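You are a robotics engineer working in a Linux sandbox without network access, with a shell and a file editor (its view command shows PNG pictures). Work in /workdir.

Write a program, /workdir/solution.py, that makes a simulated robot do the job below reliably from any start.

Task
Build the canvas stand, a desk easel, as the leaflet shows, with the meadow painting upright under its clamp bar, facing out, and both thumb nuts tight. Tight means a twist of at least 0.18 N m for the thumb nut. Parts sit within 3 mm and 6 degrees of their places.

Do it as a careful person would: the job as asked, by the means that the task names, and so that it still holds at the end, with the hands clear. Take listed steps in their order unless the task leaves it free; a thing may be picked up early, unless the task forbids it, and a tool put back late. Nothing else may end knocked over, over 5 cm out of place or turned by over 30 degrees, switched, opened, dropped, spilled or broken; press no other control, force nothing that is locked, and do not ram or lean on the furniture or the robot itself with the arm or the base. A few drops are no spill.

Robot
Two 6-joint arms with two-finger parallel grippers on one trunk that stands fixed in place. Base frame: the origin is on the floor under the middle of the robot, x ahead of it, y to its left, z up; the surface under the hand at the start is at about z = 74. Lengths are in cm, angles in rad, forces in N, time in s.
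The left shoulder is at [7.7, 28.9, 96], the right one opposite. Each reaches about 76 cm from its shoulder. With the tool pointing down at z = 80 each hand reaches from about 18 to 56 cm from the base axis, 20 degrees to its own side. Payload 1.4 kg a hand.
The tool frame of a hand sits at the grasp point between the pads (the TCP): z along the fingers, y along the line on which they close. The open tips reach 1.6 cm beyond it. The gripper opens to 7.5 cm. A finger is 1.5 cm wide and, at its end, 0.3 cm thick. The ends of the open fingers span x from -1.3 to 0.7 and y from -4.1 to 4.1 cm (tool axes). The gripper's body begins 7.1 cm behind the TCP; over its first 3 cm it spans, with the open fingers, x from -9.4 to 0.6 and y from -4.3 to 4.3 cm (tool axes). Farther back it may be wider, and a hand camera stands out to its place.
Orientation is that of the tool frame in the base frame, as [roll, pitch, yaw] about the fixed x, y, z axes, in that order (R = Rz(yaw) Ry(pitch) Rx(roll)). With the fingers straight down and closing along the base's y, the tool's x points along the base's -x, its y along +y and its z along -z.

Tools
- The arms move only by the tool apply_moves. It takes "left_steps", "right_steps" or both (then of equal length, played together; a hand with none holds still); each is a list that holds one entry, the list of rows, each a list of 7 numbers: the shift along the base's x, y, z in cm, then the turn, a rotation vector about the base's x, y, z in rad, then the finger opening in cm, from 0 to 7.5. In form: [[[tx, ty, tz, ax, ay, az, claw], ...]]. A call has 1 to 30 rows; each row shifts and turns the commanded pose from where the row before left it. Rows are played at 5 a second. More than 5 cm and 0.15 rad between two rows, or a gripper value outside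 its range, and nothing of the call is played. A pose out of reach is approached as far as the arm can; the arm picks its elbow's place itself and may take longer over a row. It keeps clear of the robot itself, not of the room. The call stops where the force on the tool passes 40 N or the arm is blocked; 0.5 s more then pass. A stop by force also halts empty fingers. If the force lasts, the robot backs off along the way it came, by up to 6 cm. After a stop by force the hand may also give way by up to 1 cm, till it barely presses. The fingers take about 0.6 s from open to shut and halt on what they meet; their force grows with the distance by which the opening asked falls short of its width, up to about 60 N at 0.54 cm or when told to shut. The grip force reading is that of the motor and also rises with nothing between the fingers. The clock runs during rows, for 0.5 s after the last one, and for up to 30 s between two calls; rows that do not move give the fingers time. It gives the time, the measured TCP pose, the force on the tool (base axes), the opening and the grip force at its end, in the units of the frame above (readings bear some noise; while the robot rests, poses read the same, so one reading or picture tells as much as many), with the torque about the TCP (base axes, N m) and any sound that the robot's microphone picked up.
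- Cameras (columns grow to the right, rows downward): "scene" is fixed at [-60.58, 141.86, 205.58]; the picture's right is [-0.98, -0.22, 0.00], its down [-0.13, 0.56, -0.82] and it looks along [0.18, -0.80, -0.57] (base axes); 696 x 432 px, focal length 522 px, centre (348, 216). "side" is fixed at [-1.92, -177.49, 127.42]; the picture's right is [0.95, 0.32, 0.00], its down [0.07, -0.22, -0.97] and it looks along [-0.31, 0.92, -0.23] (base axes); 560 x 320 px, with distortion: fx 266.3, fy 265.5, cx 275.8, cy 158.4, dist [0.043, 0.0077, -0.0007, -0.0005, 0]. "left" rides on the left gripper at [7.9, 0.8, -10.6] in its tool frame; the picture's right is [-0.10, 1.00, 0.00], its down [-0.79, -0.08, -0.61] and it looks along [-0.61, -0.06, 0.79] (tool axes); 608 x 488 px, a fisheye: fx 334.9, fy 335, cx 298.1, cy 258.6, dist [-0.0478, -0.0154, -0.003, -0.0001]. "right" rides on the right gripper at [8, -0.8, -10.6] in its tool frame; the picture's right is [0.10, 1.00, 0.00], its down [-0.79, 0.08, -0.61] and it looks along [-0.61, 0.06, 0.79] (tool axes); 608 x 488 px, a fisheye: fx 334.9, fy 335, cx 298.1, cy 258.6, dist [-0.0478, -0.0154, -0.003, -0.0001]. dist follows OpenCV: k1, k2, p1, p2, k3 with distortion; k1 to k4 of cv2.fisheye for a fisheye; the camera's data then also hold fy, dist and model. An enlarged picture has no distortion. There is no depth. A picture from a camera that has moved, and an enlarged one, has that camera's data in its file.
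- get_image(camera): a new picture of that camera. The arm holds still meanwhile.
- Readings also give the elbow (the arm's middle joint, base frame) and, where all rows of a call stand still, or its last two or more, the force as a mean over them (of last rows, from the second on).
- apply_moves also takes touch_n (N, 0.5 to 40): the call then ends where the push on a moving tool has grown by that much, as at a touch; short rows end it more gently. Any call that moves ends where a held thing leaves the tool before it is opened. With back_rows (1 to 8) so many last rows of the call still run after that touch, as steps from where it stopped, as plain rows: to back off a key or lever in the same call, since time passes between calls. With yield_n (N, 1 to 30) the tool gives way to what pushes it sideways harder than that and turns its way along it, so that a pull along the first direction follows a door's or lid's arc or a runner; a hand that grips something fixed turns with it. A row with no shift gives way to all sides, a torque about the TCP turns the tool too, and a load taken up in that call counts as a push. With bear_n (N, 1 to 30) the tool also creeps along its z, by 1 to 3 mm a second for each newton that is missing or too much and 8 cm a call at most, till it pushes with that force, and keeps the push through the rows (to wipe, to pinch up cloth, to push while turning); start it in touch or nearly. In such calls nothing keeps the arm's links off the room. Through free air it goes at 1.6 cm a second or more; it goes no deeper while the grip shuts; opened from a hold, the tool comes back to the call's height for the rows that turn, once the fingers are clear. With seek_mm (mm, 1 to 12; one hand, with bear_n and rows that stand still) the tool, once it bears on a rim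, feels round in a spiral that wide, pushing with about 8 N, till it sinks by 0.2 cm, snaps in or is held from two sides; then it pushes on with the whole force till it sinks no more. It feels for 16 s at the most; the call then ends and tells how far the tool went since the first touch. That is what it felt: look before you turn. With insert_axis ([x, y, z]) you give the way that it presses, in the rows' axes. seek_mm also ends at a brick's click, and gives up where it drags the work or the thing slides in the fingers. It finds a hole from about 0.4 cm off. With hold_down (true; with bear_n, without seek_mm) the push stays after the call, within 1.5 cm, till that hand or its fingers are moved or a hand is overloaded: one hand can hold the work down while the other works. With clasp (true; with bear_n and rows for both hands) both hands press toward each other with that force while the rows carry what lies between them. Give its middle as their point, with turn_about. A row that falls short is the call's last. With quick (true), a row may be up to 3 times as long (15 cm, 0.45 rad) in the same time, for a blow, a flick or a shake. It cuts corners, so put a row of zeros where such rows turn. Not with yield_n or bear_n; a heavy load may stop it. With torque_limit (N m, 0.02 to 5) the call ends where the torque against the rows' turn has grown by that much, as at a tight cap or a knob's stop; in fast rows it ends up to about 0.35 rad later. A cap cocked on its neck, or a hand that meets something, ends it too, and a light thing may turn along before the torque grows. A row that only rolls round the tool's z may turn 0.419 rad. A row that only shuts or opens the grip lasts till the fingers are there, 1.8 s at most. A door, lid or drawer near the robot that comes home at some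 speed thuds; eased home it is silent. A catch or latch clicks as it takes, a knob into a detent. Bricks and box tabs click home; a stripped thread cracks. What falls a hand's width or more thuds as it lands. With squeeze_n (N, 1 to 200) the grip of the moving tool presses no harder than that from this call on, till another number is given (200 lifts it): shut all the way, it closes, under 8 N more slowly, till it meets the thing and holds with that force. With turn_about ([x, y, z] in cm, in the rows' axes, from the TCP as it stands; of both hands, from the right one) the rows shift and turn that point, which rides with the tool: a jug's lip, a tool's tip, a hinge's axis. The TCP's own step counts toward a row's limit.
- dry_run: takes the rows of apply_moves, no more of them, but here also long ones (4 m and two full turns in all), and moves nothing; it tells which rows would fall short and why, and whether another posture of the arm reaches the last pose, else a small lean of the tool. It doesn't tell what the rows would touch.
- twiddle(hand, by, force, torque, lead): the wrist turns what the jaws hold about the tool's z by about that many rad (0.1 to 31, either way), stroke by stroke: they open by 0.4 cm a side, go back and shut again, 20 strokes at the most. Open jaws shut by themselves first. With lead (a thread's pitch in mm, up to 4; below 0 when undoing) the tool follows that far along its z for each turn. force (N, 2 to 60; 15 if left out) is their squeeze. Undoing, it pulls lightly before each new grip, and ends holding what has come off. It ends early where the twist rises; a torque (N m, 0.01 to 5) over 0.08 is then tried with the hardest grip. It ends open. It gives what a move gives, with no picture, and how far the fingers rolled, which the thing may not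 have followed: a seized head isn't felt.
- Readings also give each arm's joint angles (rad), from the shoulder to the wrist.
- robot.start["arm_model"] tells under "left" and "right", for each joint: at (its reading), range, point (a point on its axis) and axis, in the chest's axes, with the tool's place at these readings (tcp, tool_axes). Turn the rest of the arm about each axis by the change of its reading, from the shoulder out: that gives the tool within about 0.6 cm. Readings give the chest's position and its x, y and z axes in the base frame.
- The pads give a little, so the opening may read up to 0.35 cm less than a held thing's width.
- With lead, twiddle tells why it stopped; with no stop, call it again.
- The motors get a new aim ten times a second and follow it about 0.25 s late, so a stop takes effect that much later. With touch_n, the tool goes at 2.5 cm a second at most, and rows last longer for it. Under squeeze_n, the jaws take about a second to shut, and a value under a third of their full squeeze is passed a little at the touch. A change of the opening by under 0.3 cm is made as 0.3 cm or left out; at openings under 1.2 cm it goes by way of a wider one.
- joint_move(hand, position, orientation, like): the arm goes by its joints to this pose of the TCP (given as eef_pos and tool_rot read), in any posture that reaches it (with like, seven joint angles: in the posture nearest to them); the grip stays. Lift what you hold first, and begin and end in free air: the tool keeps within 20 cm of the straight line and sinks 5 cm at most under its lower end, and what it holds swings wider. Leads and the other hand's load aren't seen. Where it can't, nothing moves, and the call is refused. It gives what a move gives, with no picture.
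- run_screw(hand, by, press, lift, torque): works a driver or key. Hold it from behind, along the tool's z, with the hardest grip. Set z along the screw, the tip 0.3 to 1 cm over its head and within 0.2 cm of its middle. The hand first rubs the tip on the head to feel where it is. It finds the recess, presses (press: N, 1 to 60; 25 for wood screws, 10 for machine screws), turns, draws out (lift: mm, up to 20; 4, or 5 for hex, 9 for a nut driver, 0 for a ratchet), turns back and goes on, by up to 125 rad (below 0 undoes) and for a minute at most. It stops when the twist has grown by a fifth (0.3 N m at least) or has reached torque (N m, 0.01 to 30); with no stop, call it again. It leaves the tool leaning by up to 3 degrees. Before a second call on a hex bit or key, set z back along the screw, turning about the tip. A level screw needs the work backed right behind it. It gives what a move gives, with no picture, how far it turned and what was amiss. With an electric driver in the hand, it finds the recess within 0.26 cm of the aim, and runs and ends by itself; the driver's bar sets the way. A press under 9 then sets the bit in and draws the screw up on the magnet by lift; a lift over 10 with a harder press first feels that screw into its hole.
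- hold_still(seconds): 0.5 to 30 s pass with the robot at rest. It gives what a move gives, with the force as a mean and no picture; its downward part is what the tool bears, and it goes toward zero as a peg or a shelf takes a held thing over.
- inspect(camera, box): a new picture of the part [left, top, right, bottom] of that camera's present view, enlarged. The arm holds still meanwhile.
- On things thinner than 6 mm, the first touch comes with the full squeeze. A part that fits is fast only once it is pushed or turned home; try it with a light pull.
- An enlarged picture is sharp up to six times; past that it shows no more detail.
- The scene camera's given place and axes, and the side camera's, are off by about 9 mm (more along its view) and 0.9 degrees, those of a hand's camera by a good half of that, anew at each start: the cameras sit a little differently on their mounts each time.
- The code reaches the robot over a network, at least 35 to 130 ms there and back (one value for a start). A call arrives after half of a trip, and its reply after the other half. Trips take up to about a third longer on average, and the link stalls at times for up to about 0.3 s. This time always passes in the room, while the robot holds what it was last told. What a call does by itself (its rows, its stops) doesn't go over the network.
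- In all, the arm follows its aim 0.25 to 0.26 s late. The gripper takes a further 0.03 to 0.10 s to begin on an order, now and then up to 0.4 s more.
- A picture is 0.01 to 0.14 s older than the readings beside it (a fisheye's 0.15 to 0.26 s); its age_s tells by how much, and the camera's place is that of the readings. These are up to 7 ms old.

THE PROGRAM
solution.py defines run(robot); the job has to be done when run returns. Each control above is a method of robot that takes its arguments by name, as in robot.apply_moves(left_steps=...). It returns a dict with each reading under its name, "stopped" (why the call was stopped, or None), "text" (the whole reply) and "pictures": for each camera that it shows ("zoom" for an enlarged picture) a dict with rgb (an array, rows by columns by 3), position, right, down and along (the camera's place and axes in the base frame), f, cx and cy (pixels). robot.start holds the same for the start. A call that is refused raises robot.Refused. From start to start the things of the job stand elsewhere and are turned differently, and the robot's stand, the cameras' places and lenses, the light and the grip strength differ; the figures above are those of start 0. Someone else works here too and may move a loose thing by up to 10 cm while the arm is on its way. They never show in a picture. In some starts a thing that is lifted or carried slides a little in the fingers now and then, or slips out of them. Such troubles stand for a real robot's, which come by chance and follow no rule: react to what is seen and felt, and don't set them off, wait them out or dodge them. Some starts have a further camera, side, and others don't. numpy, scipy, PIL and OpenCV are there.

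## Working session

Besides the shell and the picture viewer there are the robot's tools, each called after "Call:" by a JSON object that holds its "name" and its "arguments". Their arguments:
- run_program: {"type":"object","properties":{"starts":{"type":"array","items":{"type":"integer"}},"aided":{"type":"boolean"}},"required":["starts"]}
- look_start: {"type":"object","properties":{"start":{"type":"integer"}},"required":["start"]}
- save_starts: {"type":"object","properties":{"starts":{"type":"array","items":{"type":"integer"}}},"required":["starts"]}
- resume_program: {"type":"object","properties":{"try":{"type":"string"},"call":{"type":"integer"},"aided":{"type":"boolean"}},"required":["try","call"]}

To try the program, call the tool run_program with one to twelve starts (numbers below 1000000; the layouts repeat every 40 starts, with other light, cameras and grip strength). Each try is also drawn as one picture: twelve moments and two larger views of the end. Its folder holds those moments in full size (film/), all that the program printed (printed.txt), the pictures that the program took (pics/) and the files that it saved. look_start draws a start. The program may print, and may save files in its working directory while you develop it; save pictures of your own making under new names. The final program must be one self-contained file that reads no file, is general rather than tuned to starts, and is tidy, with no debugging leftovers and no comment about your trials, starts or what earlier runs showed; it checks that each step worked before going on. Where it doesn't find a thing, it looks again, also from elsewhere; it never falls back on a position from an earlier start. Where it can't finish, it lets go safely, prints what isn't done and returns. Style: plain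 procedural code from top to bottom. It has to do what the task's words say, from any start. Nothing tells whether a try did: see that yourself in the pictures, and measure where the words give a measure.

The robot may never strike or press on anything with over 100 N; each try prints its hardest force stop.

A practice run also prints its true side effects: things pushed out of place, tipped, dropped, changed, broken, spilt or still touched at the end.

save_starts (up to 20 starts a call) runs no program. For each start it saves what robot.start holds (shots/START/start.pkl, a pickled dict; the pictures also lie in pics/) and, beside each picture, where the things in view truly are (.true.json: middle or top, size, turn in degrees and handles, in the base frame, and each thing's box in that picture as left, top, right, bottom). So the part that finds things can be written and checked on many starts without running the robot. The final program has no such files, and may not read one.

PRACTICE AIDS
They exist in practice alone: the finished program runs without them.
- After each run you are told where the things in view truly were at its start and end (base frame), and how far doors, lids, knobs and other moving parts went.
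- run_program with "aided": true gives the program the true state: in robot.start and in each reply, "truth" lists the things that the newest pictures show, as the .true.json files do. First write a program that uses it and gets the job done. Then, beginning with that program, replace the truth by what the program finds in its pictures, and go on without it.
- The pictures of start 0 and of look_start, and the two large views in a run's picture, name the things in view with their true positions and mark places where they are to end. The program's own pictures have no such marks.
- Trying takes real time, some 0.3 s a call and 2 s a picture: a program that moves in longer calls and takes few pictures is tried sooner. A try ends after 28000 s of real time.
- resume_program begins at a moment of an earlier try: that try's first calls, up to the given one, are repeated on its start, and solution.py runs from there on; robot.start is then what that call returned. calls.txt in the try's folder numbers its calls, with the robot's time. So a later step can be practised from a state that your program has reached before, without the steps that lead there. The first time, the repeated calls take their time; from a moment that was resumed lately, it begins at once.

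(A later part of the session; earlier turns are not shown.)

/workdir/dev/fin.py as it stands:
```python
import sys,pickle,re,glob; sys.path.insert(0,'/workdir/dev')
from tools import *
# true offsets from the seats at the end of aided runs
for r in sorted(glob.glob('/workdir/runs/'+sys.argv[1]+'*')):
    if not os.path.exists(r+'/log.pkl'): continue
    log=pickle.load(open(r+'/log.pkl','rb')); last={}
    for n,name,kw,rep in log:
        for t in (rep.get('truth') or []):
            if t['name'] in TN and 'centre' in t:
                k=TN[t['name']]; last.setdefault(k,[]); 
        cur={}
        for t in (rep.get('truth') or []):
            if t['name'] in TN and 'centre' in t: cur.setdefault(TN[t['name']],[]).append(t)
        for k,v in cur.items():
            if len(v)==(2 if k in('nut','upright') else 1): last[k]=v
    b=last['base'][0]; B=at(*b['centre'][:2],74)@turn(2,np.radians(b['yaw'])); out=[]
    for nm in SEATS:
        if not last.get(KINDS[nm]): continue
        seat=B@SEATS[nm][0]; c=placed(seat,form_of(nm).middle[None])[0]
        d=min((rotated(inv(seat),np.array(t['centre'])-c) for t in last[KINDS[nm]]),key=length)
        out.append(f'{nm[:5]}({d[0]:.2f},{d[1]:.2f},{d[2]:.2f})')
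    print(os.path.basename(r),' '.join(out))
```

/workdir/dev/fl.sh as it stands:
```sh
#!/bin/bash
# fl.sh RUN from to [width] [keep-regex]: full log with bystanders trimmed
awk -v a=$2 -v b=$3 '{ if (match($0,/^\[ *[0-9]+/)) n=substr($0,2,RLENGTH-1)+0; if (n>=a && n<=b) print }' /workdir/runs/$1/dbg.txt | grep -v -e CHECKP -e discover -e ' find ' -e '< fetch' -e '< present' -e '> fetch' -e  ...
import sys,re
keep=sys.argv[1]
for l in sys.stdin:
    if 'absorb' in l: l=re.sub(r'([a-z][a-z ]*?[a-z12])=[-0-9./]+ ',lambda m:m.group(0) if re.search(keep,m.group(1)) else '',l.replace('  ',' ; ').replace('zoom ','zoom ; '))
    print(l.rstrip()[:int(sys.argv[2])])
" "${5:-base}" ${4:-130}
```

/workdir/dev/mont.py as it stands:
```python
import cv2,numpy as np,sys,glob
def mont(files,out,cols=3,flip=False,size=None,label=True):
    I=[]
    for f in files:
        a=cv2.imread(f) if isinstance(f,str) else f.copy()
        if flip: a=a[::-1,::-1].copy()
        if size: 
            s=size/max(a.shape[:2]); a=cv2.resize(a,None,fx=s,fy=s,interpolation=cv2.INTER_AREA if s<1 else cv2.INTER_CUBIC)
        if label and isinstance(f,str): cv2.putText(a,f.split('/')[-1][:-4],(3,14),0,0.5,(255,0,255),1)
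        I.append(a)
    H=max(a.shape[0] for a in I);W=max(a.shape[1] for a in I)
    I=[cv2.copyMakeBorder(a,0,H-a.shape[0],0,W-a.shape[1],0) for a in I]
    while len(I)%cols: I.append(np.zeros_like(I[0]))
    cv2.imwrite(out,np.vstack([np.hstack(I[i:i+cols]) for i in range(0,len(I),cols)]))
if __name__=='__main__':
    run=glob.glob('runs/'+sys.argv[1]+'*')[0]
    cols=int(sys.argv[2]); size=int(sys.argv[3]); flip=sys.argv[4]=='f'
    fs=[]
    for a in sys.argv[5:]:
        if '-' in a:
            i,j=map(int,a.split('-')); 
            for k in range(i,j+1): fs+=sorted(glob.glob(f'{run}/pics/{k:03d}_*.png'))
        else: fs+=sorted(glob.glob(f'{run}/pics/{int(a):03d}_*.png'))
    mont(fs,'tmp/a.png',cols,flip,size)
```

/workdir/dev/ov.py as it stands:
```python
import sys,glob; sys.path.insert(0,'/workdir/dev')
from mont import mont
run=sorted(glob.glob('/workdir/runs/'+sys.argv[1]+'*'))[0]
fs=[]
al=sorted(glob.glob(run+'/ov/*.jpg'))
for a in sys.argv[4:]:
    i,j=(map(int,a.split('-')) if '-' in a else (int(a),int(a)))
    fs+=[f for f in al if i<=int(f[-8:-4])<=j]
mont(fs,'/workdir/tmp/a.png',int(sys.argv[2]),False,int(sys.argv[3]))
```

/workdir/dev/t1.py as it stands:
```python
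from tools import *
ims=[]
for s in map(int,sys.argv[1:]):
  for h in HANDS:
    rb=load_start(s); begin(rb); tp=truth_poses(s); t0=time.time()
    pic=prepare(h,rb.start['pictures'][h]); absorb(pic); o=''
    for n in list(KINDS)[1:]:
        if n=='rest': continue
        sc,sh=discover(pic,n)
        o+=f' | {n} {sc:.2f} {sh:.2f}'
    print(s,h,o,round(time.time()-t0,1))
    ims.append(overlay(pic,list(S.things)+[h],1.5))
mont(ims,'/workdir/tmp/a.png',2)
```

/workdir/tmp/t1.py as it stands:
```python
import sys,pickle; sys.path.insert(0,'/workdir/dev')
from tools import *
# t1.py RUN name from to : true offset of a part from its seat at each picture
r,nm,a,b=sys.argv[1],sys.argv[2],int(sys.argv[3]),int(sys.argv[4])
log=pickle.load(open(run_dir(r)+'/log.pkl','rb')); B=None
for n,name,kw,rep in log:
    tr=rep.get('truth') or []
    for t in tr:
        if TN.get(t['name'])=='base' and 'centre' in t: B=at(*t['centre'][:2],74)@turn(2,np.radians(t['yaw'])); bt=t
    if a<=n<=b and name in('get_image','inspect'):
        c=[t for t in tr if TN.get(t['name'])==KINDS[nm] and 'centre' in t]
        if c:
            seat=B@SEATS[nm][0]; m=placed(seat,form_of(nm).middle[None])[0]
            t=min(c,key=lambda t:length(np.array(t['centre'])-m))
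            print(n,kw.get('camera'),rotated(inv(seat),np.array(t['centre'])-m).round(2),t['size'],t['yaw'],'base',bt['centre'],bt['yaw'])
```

```bash
cd /workdir && python3 dev/fin.py 033; grep -h is_home runs/033_start*/dbg.txt | cut -c1-220
```

```text
033_start12 uprig(0.10,0.37,0.15) uprig(-0.02,0.32,0.14) ledge(0.01,0.10,0.07) back (-0.02,0.06,0.02) paint(0.08,0.34,0.11) clamp(-0.03,0.01,-0.02) head (0.11,0.21,0.14) nut 1(0.08,0.07,0.14) nut 2(-0.04,0.02,0.13) cup(-0.05,-0.07,0.05)
033_start13 uprig(0.08,0.28,0.13) uprig(-0.06,0.31,0.14) ledge(-0.00,0.04,0.06) back (0.05,0.05,0.02) paint(0.14,0.26,0.09) clamp(0.02,0.00,-0.02) head (0.09,0.15,0.12) nut 1(0.05,0.04,0.13) nut 2(-0.09,0.07,0.14) cup(-0.05,0.01,0.05)
033_start16 uprig(-0.00,0.42,0.16) uprig(-0.00,0.42,0.16) ledge(-0.00,0.09,0.07) back (-0.00,0.12,0.04) paint(0.10,0.43,0.12) clamp(-0.00,0.07,-0.00) head (-0.00,0.27,0.15) nut 1(-0.00,0.10,0.14) nut 2(-0.00,0.10,0.14) cup(0.00,-0.02,0.05)
033_start17 uprig(0.01,0.32,0.14) uprig(-0.13,0.36,0.15) ledge(0.02,0.10,0.07) back (-0.09,0.04,0.02) paint(-0.14,0.33,0.11) clamp(-0.09,0.08,-0.00) head (0.01,0.21,0.14) nut 1(-0.04,0.10,0.14) nut 2(-0.18,0.14,0.15) cup(-0.07,0.03,0.05)
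033_start19 uprig(0.01,0.31,0.14) uprig(-0.03,0.34,0.14) ledge(-0.05,0.02,0.05) back (-0.05,0.09,0.03) paint(0.05,0.25,0.09) clamp(-0.07,0.04,-0.01) head (0.03,0.15,0.12) nut 1(-0.02,0.03,0.13) nut 2(-0.07,0.06,0.13) cup(-0.01,-0.06,0.05)
033_start2 uprig(0.04,0.30,0.14) uprig(-0.09,0.36,0.15) ledge(-0.02,0.14,0.07) back (-0.03,0.11,0.03) paint(0.12,0.37,0.11) clamp(-0.07,0.07,-0.00) head (0.08,0.16,0.13) nut 1(-0.02,0.09,0.14) nut 2(-0.06,0.12,0.15) cup(562.42,-35.48,-6077.45)
033_start3 uprig(0.04,0.38,0.15) uprig(-0.08,0.43,0.16) ledge(-0.05,0.13,0.07) back (-0.08,0.20,0.05) paint(0.08,0.37,0.11) clamp(-0.02,0.12,0.01) head (0.00,0.25,0.15) nut 1(0.03,0.13,0.15) nut 2(-0.09,0.19,0.16) cup(0.04,0.05,0.05)
033_start35 uprig(0.11,0.33,0.14) uprig(0.08,0.28,0.13) ledge(0.02,0.10,0.07) back (0.11,0.06,0.02) paint(0.07,0.25,0.09) clamp(0.02,-0.00,-0.02) head (0.21,0.23,0.14) nut 1(0.05,0.12,0.15) nut 2(0.03,0.07,0.14) cup(0.04,-0.06,0.05)
033_start6 uprig(0.13,0.35,0.14) uprig(0.03,0.40,0.15) ledge(0.06,0.11,0.07) back (0.03,0.17,0.05) paint(0.08,0.36,0.11) clamp(0.04,0.12,0.01) head (0.07,0.25,0.14) nut 1(0.09,0.14,0.15) nut 2(0.01,0.10,0.14) cup(0.07,-0.02,0.05)
033_start8 uprig(-0.01,0.29,0.13) uprig(-0.02,0.32,0.14) ledge(0.01,0.10,0.07) back (-0.02,0.06,0.02) paint(-0.03,0.25,0.09) clamp(-0.03,0.01,-0.02) head (0.11,0.21,0.14) nut 1(-0.02,0.08,0.14) nut 2(-0.02,0.12,0.15) cup(-0.05,-0.07,0.05)
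[ 393  754.6]    is_home painting True [-0.03 -0.34 -0.06 -0.03 -0.31 -0.13] rot [-4.79  0.34  0.16] painting:(-0.1,0.7,-0.0) base:(-0.1,0.8,0.2)
[ 733 1424.1]    is_home cup True [ 0.05 -0.   -0.12] rot [ 0.66 -0.64 -0.24] cup:(-0.1,1.0,-0.0) base:(-0.0,0.9,0.2)
[ 405  773.3]    is_home painting True [ 0.04 -0.21 -0.01  0.04 -0.19 -0.02] rot [-4.48  0.02  0.09] painting:(-1.6,-0.4,0.0) base:(-1.6,-0.3,0.2)
[ 732 1451.7]    is_home cup True [-0.03  0.03 -0.14] rot [0.62 0.22 0.12] cup:(-1.7,-0.3,-0.0) base:(-1.6,-0.3,0.2)
[ 305  568.6]    is_home back rail True [-0.13  0.15 -0.09 -0.13 -0.   -0.03] rot [ 0.   -0.28 -0.76] back rail:(-0.7,-0.3,0.0) base:(-0.7,-0.3,0.2)
[ 361  668.1]    is_home painting True [ 0.05 -0.15  0.01  0.05 -0.13  0.01] rot [-3.97 -0.04  0.05] painting:(-0.7,-0.3,0.0) base:(-0.7,-0.3,0.2)
[ 512  960.5]    is_home head rail True [-0.1   0.01  0.1  -0.1   0.04  0.13] rot [ 0.43 -0.15  0.17] head rail:(-0.7,-0.3,0.1) base:(-0.7,-0.2,0.2)
[ 889 1723.1]    is_home cup True [ 0.03 -0.05 -0.17] rot [ 0.45  0.51 -0.02] cup:(-0.7,-0.1,-0.1) base:(-0.7,-0.2,0.2)
[ 370  687.3]    is_home ledge True [ 0.05  0.03 -0.11  0.05  0.08 -0.11] rot [-0.55 -0.01  0.21] ledge:(-0.8,-1.8,-0.0) base:(-0.8,-1.9,0.2)
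[ 446  824.1]    is_home back rail True [ 0.07  0.02 -0.    0.07 -0.08 -0.  ] rot [-0.98  0.01 -0.47] back rail:(-0.7,-1.8,0.1) base:(-0.7,-1.9,0.2)
[ 541 1029.2]    is_home painting True [-0.07 -0.15 -0.04 -0.07 -0.15 -0.03] rot [-4.07 -0.04  0.01] painting:(-0.7,-1.8,-0.0) base:(-0.7,-1.9,0.2)
[ 695 1304.0]    is_home head rail True [ 0.07 -0.02  0.09  0.07 -0.14  0.22] rot [-0.19 -0.62 -0.6 ] head rail:(-0.8,-1.7,0.2) base:(-0.8,-1.8,0.2)
[ 978 1900.8]    is_home cup True [-0.01 -0.05 -0.2 ] rot [ 0.84 -0.45 -0.05] cup:(-0.6,-1.9,-0.1) base:(-0.8,-1.9,0.1)
[ 426  799.9]    is_home back rail True [-0.01  0.02 -0.11 -0.01  0.05 -0.01] rot [-2.09 -0.5   0.13] back rail:(-0.6,-1.0,0.1) base:(-0.6,-1.1,0.2)
[ 477  891.0]    is_home painting True [-0.01 -0.21  0.01 -0.01 -0.18  0.  ] rot [-4.18  0.03  0.14] painting:(-0.6,-1.0,0.1) base:(-0.6,-1.1,0.2)
[ 821 1607.3]    is_home cup True [ 0.04 -0.11 -0.15] rot [ 0.13  0.13 -0.05] cup:(-0.2,-1.2,-0.0) base:(-0.5,-1.1,0.2)
[ 426  844.5]    is_home painting True [ 0.03 -0.14 -0.04  0.03 -0.15 -0.05] rot [-4.15  0.05 -0.02] painting:(-0.5,0.2,-0.0) base:(-0.5,0.3,0.2)
[ 879 1736.6]    is_home cup False [-0.11 -0.11 -0.1 ] rot [ 1.82  5.69 -0.46] cup:(-0.3,0.2,-0.2) base:(-0.5,0.2,0.2)
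[ 891 1770.2]    is_home cup False [-0.12 -0.    0.01] rot [ 1.15  7.09 -2.09] cup:(-0.4,0.2,-0.1) base:(-0.5,0.3,0.1)
[ 977 1904.4]    is_home cup False [-0.1  -0.   -0.06] rot [ 3.09  6.4  -0.82] cup:(-0.4,0.2,-0.2) base:(-0.5,0.3,0.2)
[ 986 1924.1]    is_home cup False [-0.19  0.05  0.05] rot [2.33 7.64 0.27] cup:(-0.4,0.2,-0.0) base:(-0.5,0.2,0.2)
[ 462  831.6]    is_home painting True [-0.03 -0.19 -0.08 -0.03 -0.22 -0.07] rot [-4.49 -0.05 -0.18] painting:(-0.3,0.7,0.0) base:(-0.3,0.7,0.2)
[ 836 1599.2]    is_home cup True [ 0.02 -0.02 -0.19] rot [ 1.37 -0.24 -0.04] cup:(-0.6,0.8,-0.1) base:(-0.5,0.7,0.2)
[ 466  885.8]    is_home painting True [-0.02 -0.23  0.02 -0.02 -0.2  -0.02] rot [-4.51  0.16  0.16] painting:(0.7,-0.2,0.0) base:(0.7,-0.3,0.2)
[ 823 1613.1]    is_home cup True [ 0.16 -0.02 -0.31] rot [ 0.54  0.93 -0.02] cup:(0.8,-0.2,-0.2) base:(0.7,-0.2,0.2)
[ 183  381.3]    is_home upright 1 True [ 0.11 -0.05 -0.02] rot [-1.3  -0.62 -0.07] upright 1:(0.2,0.1,-0.2) base:(0.1,0.1,0.1)
[ 696 1248.2]    is_home painting True [ 0.07 -0.23 -0.    0.07 -0.21 -0.03] rot [-4.41  0.14  0.09] painting:(0.2,0.0,-0.0) base:(0.2,0.1,0.1)
[ 830 1552.3]    is_home head rail True [0.09 0.06 0.12 0.09 0.06 0.17] rot [-0.39 -0.23  0.01] head rail:(0.1,0.0,0.1) base:(0.2,0.1,0.2)
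[1109 2168.8]    is_home cup True [ 0.06  0.   -0.15] rot [ 0.47 -0.8  -0.63] cup:(0.2,0.0,-0.1) base:(0.2,0.1,0.1)
[ 505  964.0]    is_home painting True [-0.   -0.21 -0.03 -0.   -0.2  -0.01] rot [-4.35 -0.11  0.  ] painting:(-0.4,-0.0,-0.0) base:(-0.3,-0.0,0.2)
[ 838 1637.0]    is_home cup True [-0.03  0.03 -0.31] rot [1.84 2.01 0.06] cup:(-0.3,-0.3,-0.2) base:(-0.4,-0.3,0.2)
```

```bash
cd /workdir && bash dev/fl.sh 033_start2 758 900 200 | head -150
```

```text
[ 758 1552.6] absorb right ; base=0.76/0.20 1.0s
[ 758 1552.6] PRINT The nut 2 is tightened to about 0.37 N m.
[ 758 1552.6] < screw nut 2  307.3s
[ 758 1552.6] > mount cup
[ 758 1552.6] > take left cup 44
[ 759 1555.2]   claw left 5.50 -> 5.47 0.0
[ 761 1558.7] absorb left ; 0.2s
[ 764 1563.6]   glide left calls 3 err [ 0.08  0.04 -0.01] [ 0.22 -0.18  0.19] F [1.5, -0.6, -1.0]
[ 765 1563.6] absorb left ; 0.2s
[ 767 1566.3]   glide left calls 2 err [-0.01  0.11 -0.09] [-0.21  0.03 -0.01] F [-0.3, -0.5, 0.6]
[ 768 1568.5]   claw left 0.00 -> 3.61 12.3
[ 769 1571.0]   glide left calls 1 err [ 0.16 -0.12 -0.07] [ 0.17 -0.   -0.03] F [-0.3, 1.0, -2.1]
[ 770 1571.0] absorb left ; 1.2s
[ 770 1571.0] < take left cup 44  16.5s
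[ 773 1580.1] absorb left ; base=0.74/0.31 0.5s
[ 773 1580.1] > post_watcher cup 0.55
[ 774 1581.9]   claw right 7.50 -> 7.49 0.0
[ 776 1591.2] < post_watcher cup 0.55  12.0s
[ 777 1591.2] absorb right ; base=0.74/0.27 1.3s
[ 778 1593.8]   glide left calls 1 err [-0.2  -0.17 -0.  ] [0.45 0.15 0.47] F [1.5, 0.0, 0.9]
[ 779 1593.8] absorb right ; base=0.75/0.02 0.4s
[ 780 1593.8] absorb left ; base=0.81/0.14 0.5s
[ 780 1593.8] > post_watcher cup 0.55
[ 781 1596.0]   claw right 7.50 -> 7.49 0.0
[ 782 1601.6] < post_watcher cup 0.55  9.6s
[ 783 1601.6] absorb right ; base=0.80/0.26 0.4s
[ 784 1601.6] absorb left ; base=0.76/0.09 0.9s
[ 784 1601.6] > post_watcher cup 0.55
[ 785 1603.9]   claw right 7.50 -> 7.49 0.1
[ 786 1606.9] < post_watcher cup 0.55  4.8s
[ 787 1606.9] absorb right ; base=0.79/0.07 0.4s
[ 788 1606.9] absorb left ; base=0.82/0.12 0.5s
[ 788 1606.9]    line_up [0.   0.33 1.59]
[ 789 1609.3]    line_up [0.02 0.19 1.32]
[ 790 1610.3]    line_up [-0.02  0.03  0.99]
[ 791 1611.6]    sink 0.59 lag 0.14 push 1.1 [0.07 0.1  0.73] [-0.5, 0.4, 0.6]
[ 792 1612.8]    sink 0.19 lag 0.16 push 1.2 [0.01 0.06 0.35] [-2.9, 0.8, 0.7]
[ 793 1614.0]    sink -0.21 lag 0.09 push 1.6 [ 0.03  0.01 -0.12] [-3.0, 0.5, 1.1]
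[ 794 1615.1]    sink -0.25 lag 0.1 push 0.8 [-0.04 -0.04 -0.15] [-3.6, 1.6, 0.3]
[ 796 1616.1] absorb right ; base=0.80/0.05 0.3s
[ 797 1616.1] absorb left ; base=0.66/0.30 0.8s
[ 798 1616.1] absorb right zoom ; base=0.72/0.02 0.2s
[ 798 1616.1]    after sink [-0.03 -0.04  0.42]
[ 798 1616.1] > post_watcher cup 0.55
[ 799 1619.0]   claw right 7.50 -> 7.49 0.1
[ 800 1629.6] < post_watcher cup 0.55  25.3s
[ 801 1629.6] absorb right ; base=0.84/0.13 0.3s
[ 802 1631.4]   glide left calls 1 err [ 0.08  0.09 -0.15] [-0.17  0.07 -0.02] F [3.1, -2.0, -1.9]
[ 803 1631.4] absorb right ; base=0.83/0.03 1.0s
[ 804 1631.4] absorb left ; base=0.70/0.12 0.8s
[ 805 1631.4] absorb right zoom ; base=0.81/0.00 0.2s
[ 805 1631.4] > post_watcher cup 0.55
[ 806 1635.1]   claw right 7.50 -> 7.49 0.1
[ 807 1639.9] < post_watcher cup 0.55  7.7s
[ 808 1639.9] absorb right ; base=0.81/0.16 0.3s
[ 809 1639.9] absorb left ; base=0.72/0.05 0.5s
[ 810 1639.9] absorb right zoom ; base=0.79/0.01 0.2s
[ 810 1639.9]    line_up [-0.13 -0.05  1.13]
[ 811 1643.1]    sink 0.73 lag 0.18 push 2.2 [0.01 0.07 0.91] [0.4, -1.2, 0.4]
[ 812 1644.3]    sink 0.33 lag 0.23 push 2.8 [-0.01  0.1   0.56] [1.0, 0.2, 1.0]
[ 813 1645.5]    sink -0.07 lag 0.31 push 2.1 [0.02 0.11 0.24] [0.6, 0.7, 0.3]
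[ 814 1646.5]    sink -0.25 lag 0.28 push 3.3 [-0.04 -0.02  0.03] [-2.9, 1.5, 1.5]
[ 816 1647.6] absorb right ; base=0.81/0.05 0.4s
[ 817 1647.6] absorb left ; base=0.78/0.13 0.5s
[ 818 1647.6] absorb right zoom ; base=0.79/0.02 0.2s
[ 818 1647.6]    after sink [-0.01 -0.08  0.36]
[ 818 1647.6] > post_watcher cup 0.55
[ 819 1650.4]   claw right 7.50 -> 7.49 0.0
[ 820 1655.4] < post_watcher cup 0.55  15.8s
[ 821 1655.4] absorb right ; base=0.78/0.11 0.3s
[ 822 1657.2]   glide left calls 1 err [-0.12 -0.   -0.22] [ 0.24 -0.33  0.01] F [2.1, -0.8, -1.4]
[ 823 1657.2] absorb right ; base=0.77/0.05 1.0s
[ 824 1657.2] absorb left ; base=0.64/0.23 0.5s
[ 825 1657.2] absorb right zoom ; base=0.80/0.01 0.2s
[ 825 1657.2] > post_watcher cup 0.55
[ 826 1660.6]   claw right 7.50 -> 7.49 0.0
[ 826 1660.6] < post_watcher cup 0.55  1.3s
[ 827 1660.6] absorb right ; base=0.76/0.01 0.3s
[ 828 1660.6] absorb left ; base=0.71/0.01 0.5s
[ 829 1660.6] absorb right zoom ; base=0.80/0.01 0.2s
[ 829 1660.6] > post_watcher cup 0.55
[ 830 1663.6]   claw right 7.50 -> 7.49 0.1
[ 831 1670.3] < post_watcher cup 0.55  8.1s
[ 832 1670.3] absorb right ; base=0.72/0.21 0.6s
[ 833 1670.3] absorb left ; base=0.74/0.06 0.5s
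[ 834 1670.3] absorb right zoom ; base=0.68/0.01 0.2s
[ 834 1670.3]    line_up [ 0.16 -0.07  1.29]
[ 835 1674.0]    line_up [0.25 0.1  0.93]
[ 836 1675.2]    line_up [-0.03 -0.09  0.99]
[ 837 1676.5]    sink 0.59 lag 0.35 push 1.3 [-0.14  0.04  0.93] [0.5, -0.3, 0.7]
[ 838 1677.7]    sink 0.19 lag 0.29 push 0.9 [-0.07  0.23  0.48] [0.4, 0.2, 0.3]
[ 839 1678.9]    sink -0.21 lag 0.38 push 3.3 [-0.11  0.08  0.16] [-2.2, 1.8, 2.7]
[ 840 1679.9]    sink -0.25 lag 0.43 push 1.2 [-0.08  0.01  0.18] [-4.2, 2.6, 0.6]
[ 842 1680.9] absorb right ; base=0.79/0.05 0.6s
[ 843 1680.9] absorb left ; base=0.73/0.12 0.6s
[ 844 1680.9] absorb right zoom ; base=0.70/0.02 0.2s
[ 844 1680.9]    after sink [-0.2   0.02  0.41]
[ 844 1680.9] > post_watcher cup 0.55
[ 845 1684.1]   claw right 7.50 -> 7.49 0.2
[ 846 1693.1] < post_watcher cup 0.55  19.9s
[ 847 1693.1] absorb right ; base=0.85/0.10 0.3s
[ 848 1695.2]   glide left calls 1 err [-0.15 -0.01 -0.19] [ 0.48 -0.41 -0.39] F [-0.1, -0.5, -2.0]
[ 849 1695.2] absorb right ; base=0.85/0.04 1.2s
[ 850 1695.2] absorb left ; base=0.73/0.20 0.5s
[ 851 1695.2] absorb right zoom ; base=0.89/0.01 0.2s
[ 851 1695.2] > post_watcher cup 0.55
[ 852 1698.8]   claw right 7.50 -> 7.49 0.0
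[ 853 1703.4] < post_watcher cup 0.55  7.2s
[ 854 1703.4] absorb right ; base=0.83/0.10 0.4s
[ 855 1703.4] absorb left ; base=0.73/0.04 0.5s
[ 856 1703.4] absorb right zoom ; base=0.77/0.01 0.2s
[ 856 1703.4]    line_up [ 0.02 -0.    1.5 ]
[ 857 1706.5]    line_up [0.28 0.1  1.13]
[ 858 1707.5]    line_up [ 0.04 -0.    1.3 ]
[ 859 1708.6]    line_up [ 0.02 -0.01  1.1 ]
[ 860 1709.8]    sink 0.7 lag -0.02 push -0.8 [-0.   -0.18  0.68] [-2.7, 1.4, -0.2]
[ 861 1711.0]    sink 0.3 lag 0.15 push 0.2 [-0.11 -0.14  0.45] [0.9, -0.2, 0.8]
[ 862 1712.2]    sink -0.1 lag 0.34 push 3.4 [-0.14 -0.13  0.24] [-2.9, 1.5, 4.0]
[ 863 1713.3]    sink -0.25 lag 0.42 push 4.8 [-0.19  0.04  0.17] [-3.3, 2.5, 5.4]
[ 865 1714.3] absorb right ; base=0.82/0.07 1.2s
[ 866 1714.3] absorb left ; base=0.81/0.09 0.6s
[ 867 1714.3] absorb right zoom ; base=0.83/0.02 0.2s
[ 867 1714.3]    after sink [-0.21 -0.03  0.31]
[ 867 1714.3] > let_go cup base
[ 868 1718.5]   claw left 4.91 -> 4.9 0.1
[ 869 1720.9]   glide left calls 1 err [ 0.07 -0.24 -0.21] [-0.58 -0.13  0.25] F [-0.4, -0.5, -2.0]
[ 870 1720.9] absorb left ; base=0.72/0.23 0.6s
[ 870 1720.9] < let_go cup base  5.7s
[ 870 1720.9] > confirm cup
[ 870 1720.9] > view 20
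[ 871 1722.6]   claw right 7.50 -> 7.49 0.1
[ 873 1728.2] absorb right ; base=0.85/0.15 0.4s
[ 873 1728.2] < view 20  6.0s
[ 873 1728.2] > view 20
[ 874 1729.8]   claw right 7.50 -> 7.49 0.1
[ 876 1733.4] absorb right ; base=0.87/0.15 0.7s
[ 876 1733.4] < view 20  5.1s
[ 876 1733.4] > view 20
[ 877 1735.3]   claw right 7.50 -> 7.49 0.0
[ 879 1736.6] absorb right ; base=0.76/0.06 0.8s
[ 879 1736.6] < view 20  3.9s
[ 879 1736.6]    is_home cup False [-0.11 -0.11 -0.1 ] rot [ 1.82  5.69 -0.46] cup:(-0.3,0.2,-0.2) base:(-0.5,0.2,0.2)
[ 879 1736.6] < confirm cup  14.9s
[ 879 1736.6] < mount cup TROUBLE the cup is not on its place
[ 879 1736.6] PRINT Setback: the cup is not on its place.
[ 879 1736.6] > confirm cup
[ 879 1736.6] > view 20
[ 880 1738.5]   claw right 7.50 -> 7.49 0.1
[ 882 1745.0] absorb right ; 0.2s
[ 882 1745.0] < view 20  8.7s
```

```bash
cd /workdir && cat tmp/z1.py | head -40; python3 tmp/t1.py 033_start2 cup 770 900 | cut -c1-200; python3 dev/ov.py 033_start2 4 400 787 788 796 797 798 816 817 818 865 866 867 870
```

```text
# z1.py RUN name halfwidth_cm calls... : big crops round a thing with light overlay
import sys; sys.path.insert(0,'/workdir/dev')
from tools import *
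r,name,R=sys.argv[1],sys.argv[2],float(sys.argv[3]); ims=[]; W=260
for n in map(int,sys.argv[4:]):
    pic=load_st(r,n); lens,h=pic.lens,pic.hand; sh=absorb(pic)
    cam=camera_chain(h,S.x)[0]; c=middle_of(name); p=placed(inv(cam),c[None])[0]; u=project(lens,p); w=lens['f']*R/length(p)
    up=unit(project(lens,placed(inv(cam),(c+Z)[None])[0])-u); M=np.array([[-up[1],up[0]],[-up[0],-up[1]]])*W/w
    A=np.hstack([M,(W-M@u)[:,None]])
    im=cv2.warpAffine(lens['rgb'][:,:,::-1],A,(2*W,2*W),flags=cv2.INTER_CUBIC); im=(255*(im/255)**0.7).astype(np.uint8)
    for m in S.things:
        e=find_edges(pic,m,S.x,2,scenery(S.x))
        if e is None: continue
        q=project(lens,placed(relative_chain(pic,m,S.x)[0],e.points))@A[:,:2].T+A[:,2]
        good=(np.abs(e.offset)<1.3)*e.weight*np.clip(e.agree/0.15,0,1)/np.where(e.rim,1,.4)
        for pp,g,rr in zip(q,good,e.rim): cv2.circle(im,(int(pp[0]*16),int(pp[1]*16)),16,((255,0,255) if rr else (255,255,0)) if g>.5 else (0,0,255),-1,cv2.LINE_AA,4)
    cv2.putText(im,f'{n} {h[0]} {sh.get(name,0):.2f}',(2,14),0,0.5,(0,255,0),1); ims.append(im)
mont(ims,'/workdir/tmp/b.png',3)
770 left [40.14 -7.48  2.15] [3.7, 3.7, 4.2] 67.0 base [46.1, -12.2, 77.2] 113.0
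773 left [ 0.9  -0.38  3.75] [3.7, 3.7, 4.2] -80.0 base [46.1, -12.2, 77.2] 113.0
777 right [ 0.81 -0.34  3.75] [3.7, 3.7, 4.2] -80.0 base [46.1, -12.2, 77.2] 113.0
779 right [0.1  0.28 1.85] [3.7, 3.7, 4.2] -81.0 base [46.1, -12.2, 77.2] 113.0
780 left [0.13 0.38 1.85] [3.7, 3.7, 4.2] -81.0 base [46.1, -12.2, 77.2] 113.0
783 right [0.13 0.38 1.75] [3.7, 3.7, 4.2] -81.0 base [46.1, -12.2, 77.2] 113.0
784 left [0.13 0.38 1.75] [3.7, 3.7, 4.2] -81.0 base [46.1, -12.2, 77.2] 113.0
787 right [0.13 0.38 1.75] [3.7, 3.7, 4.2] -81.0 base [46.1, -12.2, 77.2] 113.0
788 left [0.13 0.38 1.75] [3.7, 3.7, 4.2] -81.0 base [46.1, -12.2, 77.2] 113.0
796 right [0.11 0.06 0.05] [3.7, 3.7, 4.2] -81.0 base [46.1, -12.2, 77.2] 113.0
797 left [0.11 0.06 0.05] [3.7, 3.7, 4.2] -81.0 base [46.1, -12.2, 77.2] 113.0
798 right [0.11 0.06 0.05] [3.7, 3.7, 4.2] -81.0 base [46.1, -12.2, 77.2] 113.0
801 right [0.11 0.06 0.05] [3.7, 3.7, 4.2] -81.0 base [46.1, -12.2, 77.2] 113.0
803 right [ 0.07 -0.03  1.25] [3.7, 3.7, 4.2] -81.0 base [46.1, -12.2, 77.2] 113.0
804 left [ 0.07 -0.03  1.25] [3.7, 3.7, 4.2] -81.0 base [46.1, -12.2, 77.2] 113.0
805 right [ 0.07 -0.03  1.25] [3.7, 3.7, 4.2] -81.0 base [46.1, -12.2, 77.2] 113.0
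808 right [ 0.16 -0.07  1.25] [3.7, 3.7, 4.2] -81.0 base [46.1, -12.2, 77.2] 113.0
809 left [ 0.16 -0.07  1.25] [3.7, 3.7, 4.2] -81.0 base [46.1, -12.2, 77.2] 113.0
810 right [ 0.16 -0.07  1.25] [3.7, 3.7, 4.2] -81.0 base [46.1, -12.2, 77.2] 113.0
816 right [0.2  0.02 0.25] [3.7, 3.7, 4.2] -81.0 base [46.1, -12.2, 77.2] 113.0
817 left [0.2  0.02 0.25] [3.7, 3.7, 4.2] -81.0 base [46.1, -12.2, 77.2] 113.0
818 right [0.2  0.02 0.25] [3.7, 3.7, 4.2] -81.0 base [46.1, -12.2, 77.2] 113.0
821 right [ 0.16 -0.07  0.35] [3.7, 3.7, 4.2] -81.0 base [46.1, -12.2, 77.2] 113.0
823 right [0.24 0.11 1.25] [3.7, 3.7, 4.2] -81.0 base [46.1, -12.2, 77.2] 113.0
824 left [0.24 0.11 1.25] [3.7, 3.7, 4.2] -81.0 base [46.1, -12.2, 77.2] 113.0
825 right [0.24 0.11 1.25] [3.7, 3.7, 4.2] -81.0 base [46.1, -12.2, 77.2] 113.0
827 right [0.24 0.11 1.35] [3.7, 3.7, 4.2] -81.0 base [46.1, -12.2, 77.2] 113.0
828 left [0.24 0.11 1.35] [3.7, 3.7, 4.2] -81.0 base [46.1, -12.2, 77.2] 113.0
829 right [0.24 0.11 1.35] [3.7, 3.7, 4.2] -81.0 base [46.1, -12.2, 77.2] 113.0
832 right [0.24 0.11 1.35] [3.7, 3.7, 4.2] -81.0 base [46.1, -12.2, 77.2] 113.0
833 left [0.24 0.11 1.35] [3.7, 3.7, 4.2] -81.0 base [46.1, -12.2, 77.2] 113.0
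834 right [0.24 0.11 1.35] [3.7, 3.7, 4.2] -81.0 base [46.1, -12.2, 77.2] 113.0
842 right [0.02 0.1  0.45] [3.7, 3.7, 4.2] -81.0 base [46.1, -12.2, 77.2] 113.0
843 left [0.02 0.1  0.45] [3.7, 3.7, 4.2] -81.0 base [46.1, -12.2, 77.2] 113.0
844 right [0.02 0.1  0.45] [3.7, 3.7, 4.2] -81.0 base [46.1, -12.2, 77.2] 113.0
847 right [0.02 0.1  0.45] [3.7, 3.7, 4.2] -81.0 base [46.1, -12.2, 77.2] 113.0
849 right [ 0.25 -0.11  1.45] [3.7, 3.7, 4.2] -81.0 base [46.1, -12.2, 77.2] 113.0
850 left [ 0.25 -0.11  1.45] [3.7, 3.7, 4.2] -81.0 base [46.1, -12.2, 77.2] 113.0
851 right [ 0.25 -0.11  1.45] [3.7, 3.7, 4.2] -81.0 base [46.1, -12.2, 77.2] 113.0
854 right [ 0.16 -0.07  1.55] [3.7, 3.7, 4.2] -81.0 base [46.1, -12.2, 77.2] 113.0
855 left [ 0.16 -0.07  1.55] [3.7, 3.7, 4.2] -81.0 base [46.1, -12.2, 77.2] 113.0
856 right [ 0.16 -0.07  1.55] [3.7, 3.7, 4.2] -81.0 base [46.1, -12.2, 77.2] 113.0
865 right [ 0.07 -0.03  0.45] [3.7, 3.7, 4.2] -82.0 base [46.1, -12.2, 77.2] 113.0
866 left [ 0.07 -0.03  0.45] [3.7, 3.7, 4.2] -82.0 base [46.1, -12.2, 77.2] 113.0
867 right [ 0.07 -0.03  0.45] [3.7, 3.7, 4.2] -82.0 base [46.1, -12.2, 77.2] 113.0
870 left [0.2  0.02 0.25] [3.7, 3.7, 4.2] -82.0 base [46.1, -12.2, 77.2] 113.0
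873 right [0.2  0.02 0.25] [3.7, 3.7, 4.2] -82.0 base [46.1, -12.2, 77.2] 113.0
876 right [0.2  0.02 0.25] [3.7, 3.7, 4.2] -82.0 base [46.1, -12.2, 77.2] 113.0
879 right [0.2  0.02 0.25] [3.7, 3.7, 4.2] -82.0 base [46.1, -12.2, 77.2] 113.0
882 right [0.2  0.02 0.25] [3.7, 3.7, 4.2] -82.0 base [46.1, -12.2, 77.2] 113.0
885 right [0.2  0.02 0.25] [3.7, 3.7, 4.2] -82.0 base [46.1, -12.2, 77.2] 113.0
888 right [0.2  0.02 0.25] [3.7, 3.7, 4.2] -82.0 base [46.1, -12.2, 77.2] 113.0
891 left [0.2  0.02 0.25] [3.7, 3.7, 4.2] -82.0 base [46.1, -12.2, 77.2] 113.0
894 left [0.2  0.02 0.25] [3.7, 3.7, 4.2] -82.0 base [46.1, -12.2, 77.2] 113.0
898 left [0.2  0.02 0.25] [3.7, 3.7, 4.2] -82.0 base [46.1, -12.2, 77.2] 113.0
```

View /workdir/tmp/a.png

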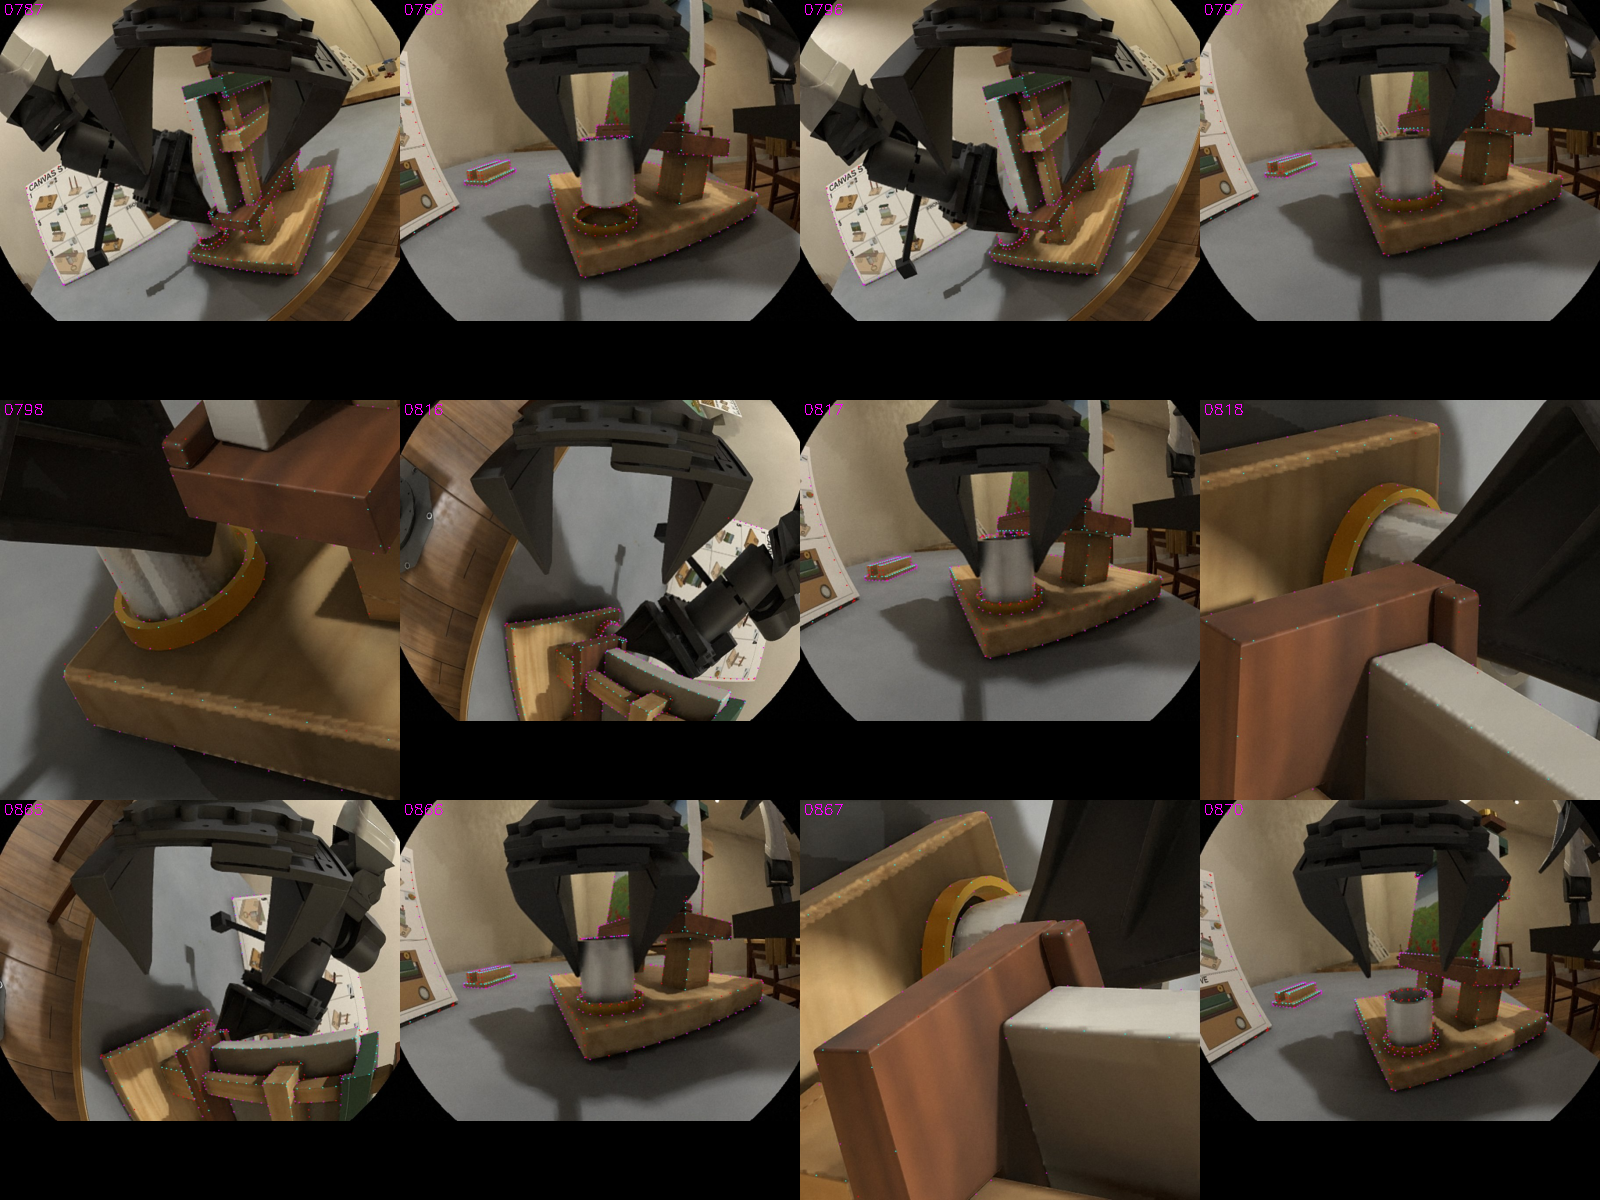

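```bash
cd /workdir && bash dev/fl.sh 033_start2 891 1170 170 'sink|line_up|PRINT|TROUBLE|retake|claw left|draw_off|let_go|is_home|take|put_down|hand_over|change' | grep -v "claw right" | head -150
```

```text
[ 891 1770.2] absorb left ; 0.4s
[ 891 1770.2] < view 20  6.4s
[ 891 1770.2]    is_home cup False [-0.12 -0.    0.01] rot [ 1.15  7.09 -2.09] cup:(-0.4,0.2,-0.1) base:(-0.5,0.3,0.1)
[ 891 1770.2] < confirm cup  33.7s
[ 891 1770.2] > mount cup
[ 891 1770.2] > retake cup
[ 892 1772.2]   claw left 5.50 -> 5.49 0.0
[ 894 1777.6] absorb left ; 0.6s
[ 897 1781.9]   glide left calls 3 err [ 0.14 -0.05  0.08] [-0.29 -0.17  0.34] F [-1.3, 0.6, 1.0]
[ 898 1781.9] absorb left ; 0.5s
[ 901 1785.7]   glide left calls 3 err [ 0.04 -0.08  0.07] [-0.14 -0.01 -0.01] F [0.7, 0.0, 1.3]
[ 902 1787.9]   claw left 0.00 -> 3.61 10.5
[ 902 1787.9] < retake cup  14.2s
[ 903 1787.9] absorb left ; 0.8s
[ 903 1787.9] > post_watcher cup 0.55
[ 905 1797.6] < post_watcher cup 0.55  25.5s
[ 906 1797.6] absorb right ; 0.7s
[ 907 1801.4]   glide left calls 1 err [ 0.07  0.08 -0.26] [-0.33 -0.22 -0.33] F [2.5, -1.0, -2.0]
[ 908 1801.4] absorb right ; 0.7s
[ 909 1801.4] absorb left ; 0.5s
[ 909 1801.4] > post_watcher cup 0.55
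[ 911 1811.5] < post_watcher cup 0.55  13.3s
[ 912 1811.5] absorb right ; 0.6s
[ 913 1811.5] absorb left ; 0.6s
[ 913 1811.5]    line_up [-0.14 -0.08  1.46]
[ 914 1814.3]    line_up [0.13 0.14 1.23]
[ 915 1815.3]    line_up [-0.06 -0.18  1.43]
[ 916 1816.3]    line_up [ 0.02 -0.06  1.16]
[ 917 1817.5]    sink 0.76 lag 0.02 push 0.3 [-0.06  0.12  0.77] [-2.4, 0.0, 0.8]
[ 918 1818.7]    sink 0.36 lag -0.03 push 2.0 [0.03 0.07 0.33] [-0.3, 1.8, 2.5]
[ 919 1820.0]    sink -0.04 lag 0.21 push 7.0 [0.06 0.11 0.17] [-2.2, 4.1, 7.5]
[ 920 1821.0]    sink -0.25 lag 0.35 push 8.3 [0.04 0.16 0.1 ] [-4.6, 5.0, 8.8]
[ 922 1822.0] absorb right ; 0.6s
[ 923 1822.0] absorb left ; 0.4s
[ 924 1822.0] absorb right zoom ; 0.3s
[ 924 1822.0]    after sink [-0.1  -0.05  0.46]
[ 924 1822.0] > post_watcher cup 0.55
[ 925 1824.9] < post_watcher cup 0.55  5.0s
[ 926 1824.9] absorb right ; 0.6s
[ 927 1829.0]   glide left calls 1 err [-0.2  -0.07 -0.63] [ 0.2   0.03 -0.29] F [3.2, -1.7, -1.2]
[ 928 1829.0] absorb right ; 0.6s
[ 929 1829.0] absorb left ; 0.5s
[ 930 1829.0] absorb right zoom ; 0.3s
[ 930 1829.0] > post_watcher cup 0.55
[ 932 1835.0] < post_watcher cup 0.55  5.8s
[ 933 1835.0] absorb right ; 0.5s
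[ 934 1835.0] absorb left ; 0.5s
[ 935 1835.0] absorb right zoom ; 0.3s
[ 935 1835.0]    line_up [-0.05  0.24  0.95]
[ 936 1838.1]    line_up [0.02 0.03 1.01]
[ 937 1839.3]    sink 0.61 lag -0.01 push 2.7 [0.09 0.23 0.6 ] [-1.6, 1.7, 1.5]
[ 938 1840.5]    sink 0.21 lag 0.12 push 4.4 [-0.02 -0.09  0.33] [-3.2, 2.5, 3.2]
[ 939 1841.8]    sink -0.19 lag 0.52 push 6.7 [-0.1  -0.01  0.33] [-3.1, 3.3, 5.5]
[ 941 1842.8] absorb right ; 0.5s
[ 942 1842.8] absorb left ; 0.5s
[ 943 1842.8] absorb right zoom ; 0.3s
[ 943 1842.8]    after sink [-0.1  -0.1   0.47]
[ 943 1842.8] > post_watcher cup 0.55
[ 944 1845.7] < post_watcher cup 0.55  4.9s
[ 945 1845.7] absorb right ; 0.6s
[ 946 1849.8]   glide left calls 1 err [ 0.12 -0.04 -0.22] [-0.23 -0.12  0.34] F [2.6, -1.7, -2.3]
[ 947 1849.8] absorb right ; 0.5s
[ 948 1849.8] absorb left ; 0.5s
[ 949 1849.8] absorb right zoom ; 0.3s
[ 949 1849.8] > post_watcher cup 0.55
[ 951 1855.3] < post_watcher cup 0.55  4.7s
[ 952 1855.3] absorb right ; 0.7s
[ 953 1855.3] absorb left ; 0.4s
[ 954 1855.3] absorb right zoom ; 0.2s
[ 954 1855.3]    line_up [-0.13 -0.09  1.33]
[ 955 1858.6]    line_up [-0.03 -0.11  1.3 ]
[ 956 1859.6]    line_up [ 0.04 -0.12  1.22]
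[ 957 1860.6]    line_up [0.   0.14 1.06]
[ 958 1861.9]    sink 0.66 lag -0.07 push 0.0 [0.13 0.24 0.59] [-2.2, 1.6, 0.6]
[ 959 1863.1]    sink 0.26 lag 0.09 push 1.2 [-0.04 -0.01  0.35] [-1.8, 2.6, 1.8]
[ 960 1864.3]    sink -0.14 lag 0.35 push 5.0 [-0.02  0.04  0.21] [-1.4, 2.2, 5.6]
[ 961 1865.3]    sink -0.25 lag 0.4 push 7.0 [-0.02  0.05  0.15] [-3.8, 5.9, 7.6]
[ 963 1866.4] absorb right ; 0.7s
[ 964 1866.4] absorb left ; 0.8s
[ 965 1866.4] absorb right zoom ; 0.2s
[ 965 1866.4]    after sink [-0.43  0.02  0.28]
[ 965 1866.4] > let_go cup base
[ 966 1870.5]   claw left 4.91 -> 4.9 0.1
[ 967 1872.9]   glide left calls 1 err [ 0.06 -0.16 -0.29] [-0.21 -0.17  0.22] F [2.9, -1.3, -0.9]
[ 968 1872.9] absorb left ; 0.5s
[ 968 1872.9] < let_go cup base  5.8s
[ 968 1872.9] > confirm cup
[ 968 1872.9] > view 20
[ 971 1886.8] absorb right ; 0.4s
[ 971 1886.8] < view 20  17.0s
[ 971 1886.8] > view 20
[ 972 1889.0]   claw left 7.50 -> 7.5 0.1
[ 974 1894.5] absorb left ; 0.3s
[ 974 1894.5] < view 20  5.9s
[ 974 1894.5] > view 20
[ 977 1904.4] absorb right ; 0.3s
[ 977 1904.4] < view 20  9.9s
[ 977 1904.4]    is_home cup False [-0.1  -0.   -0.06] rot [ 3.09  6.4  -0.82] cup:(-0.4,0.2,-0.2) base:(-0.5,0.3,0.2)
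[ 977 1904.4] < confirm cup  32.8s
[ 977 1904.4] < mount cup TROUBLE the cup is not on its place
[ 977 1904.4] PRINT Setback: the cup is not on its place.
[ 977 1904.4] > confirm cup
[ 977 1904.4] > view 20
[ 978 1905.8]   claw left 7.50 -> 7.5 0.1
[ 980 1911.7] absorb left ; 0.4s
[ 980 1911.7] < view 20  5.7s
[ 980 1911.7] > view 20
[ 981 1913.2]   claw left 7.50 -> 7.5 0.0
[ 983 1916.2] absorb left ; 0.6s
[ 983 1916.2] < view 20  4.2s
[ 983 1916.2] > view 20
[ 986 1924.1] absorb right ; 0.4s
[ 986 1924.1] < view 20  6.1s
[ 986 1924.1]    is_home cup False [-0.19  0.05  0.05] rot [2.33 7.64 0.27] cup:(-0.4,0.2,-0.0) base:(-0.5,0.2,0.2)
[ 986 1924.1] < confirm cup  16.0s
[ 986 1924.1] > mount cup
[ 986 1924.1] > retake cup
[ 987 1926.0]   claw left 5.50 -> 5.49 0.0
[ 989 1929.1] absorb left ; 0.5s
[ 991 1932.2]   glide left calls 2 err [-0.07 -0.08 -0.01] [ 0.23 -0.04  0.24] F [0.2, 0.4, 0.4]
[ 992 1932.2] absorb left ; 0.4s
[ 993 1933.9]   glide left calls 1 err [-0.12  0.06 -0.03] [ 0.22  0.15 -0.25] F [-2.2, 0.4, 0.1]
[ 994 1936.1]   claw left 0.00 -> 3.63 10.9
[ 994 1936.1] < retake cup  11.3s
[ 995 1936.1] absorb left ; 0.7s
[ 995 1936.1] > post_watcher cup 0.55
[ 997 1950.5] < post_watcher cup 0.55  39.3s
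[ 998 1950.5] absorb right ; 0.3s
[ 999 1954.4]   glide left calls 1 err [-0.16 -0.14  0.02] [ 0.44 -0.35 -0.3 ] F [-2.2, 1.8, -0.1]
[1000 1954.4] absorb right ; 0.3s
[1001 1954.4] absorb left ; 0.5s
[1001 1954.4] > post_watcher cup 0.55
[1003 1964.8] < post_watcher cup 0.55  13.5s
[1004 1964.8] absorb right ; 0.4s
[1005 1964.8] absorb left ; 0.5s
[1005 1964.8] > post_watcher cup 0.55
[1007 1973.9] < post_watcher cup 0.55  11.9s
[1008 1973.9] absorb right ; 0.7s
[1009 1973.9] absorb left ; 0.5s
[1009 1973.9] > post_watcher cup 0.55
[1011 1979.4] < post_watcher cup 0.55  4.8s
[1012 1979.4] absorb right ; 0.3s
[1013 1979.4] absorb left ; 0.5s
[1013 1979.4]    line_up [-0.13  0.19  1.67]
[1014 1981.8]    line_up [-0.07  0.09  1.26]
[1015 1982.8]    line_up [0.07 0.06 1.1 ]
[1016 1984.1]    sink 0.7 lag -0.14 push -2.1 [0.21 0.14 0.56] [2.0, -0.6, -0.3]
[1017 1985.3]    sink 0.3 lag 0.23 push -0.3 [-0.17 -0.12  0.53] [-3.4, 0.9, 1.5]
[1018 1986.5]    sink -0.1 lag 0.5 push 4.0 [-0.24  0.04  0.39] [0.5, 0.5, 5.8]
[1019 1987.5]    sink -0.25 lag 0.6 push 4.3 [-0.3  -0.01  0.35] [-3.2, 1.5, 6.1]
```

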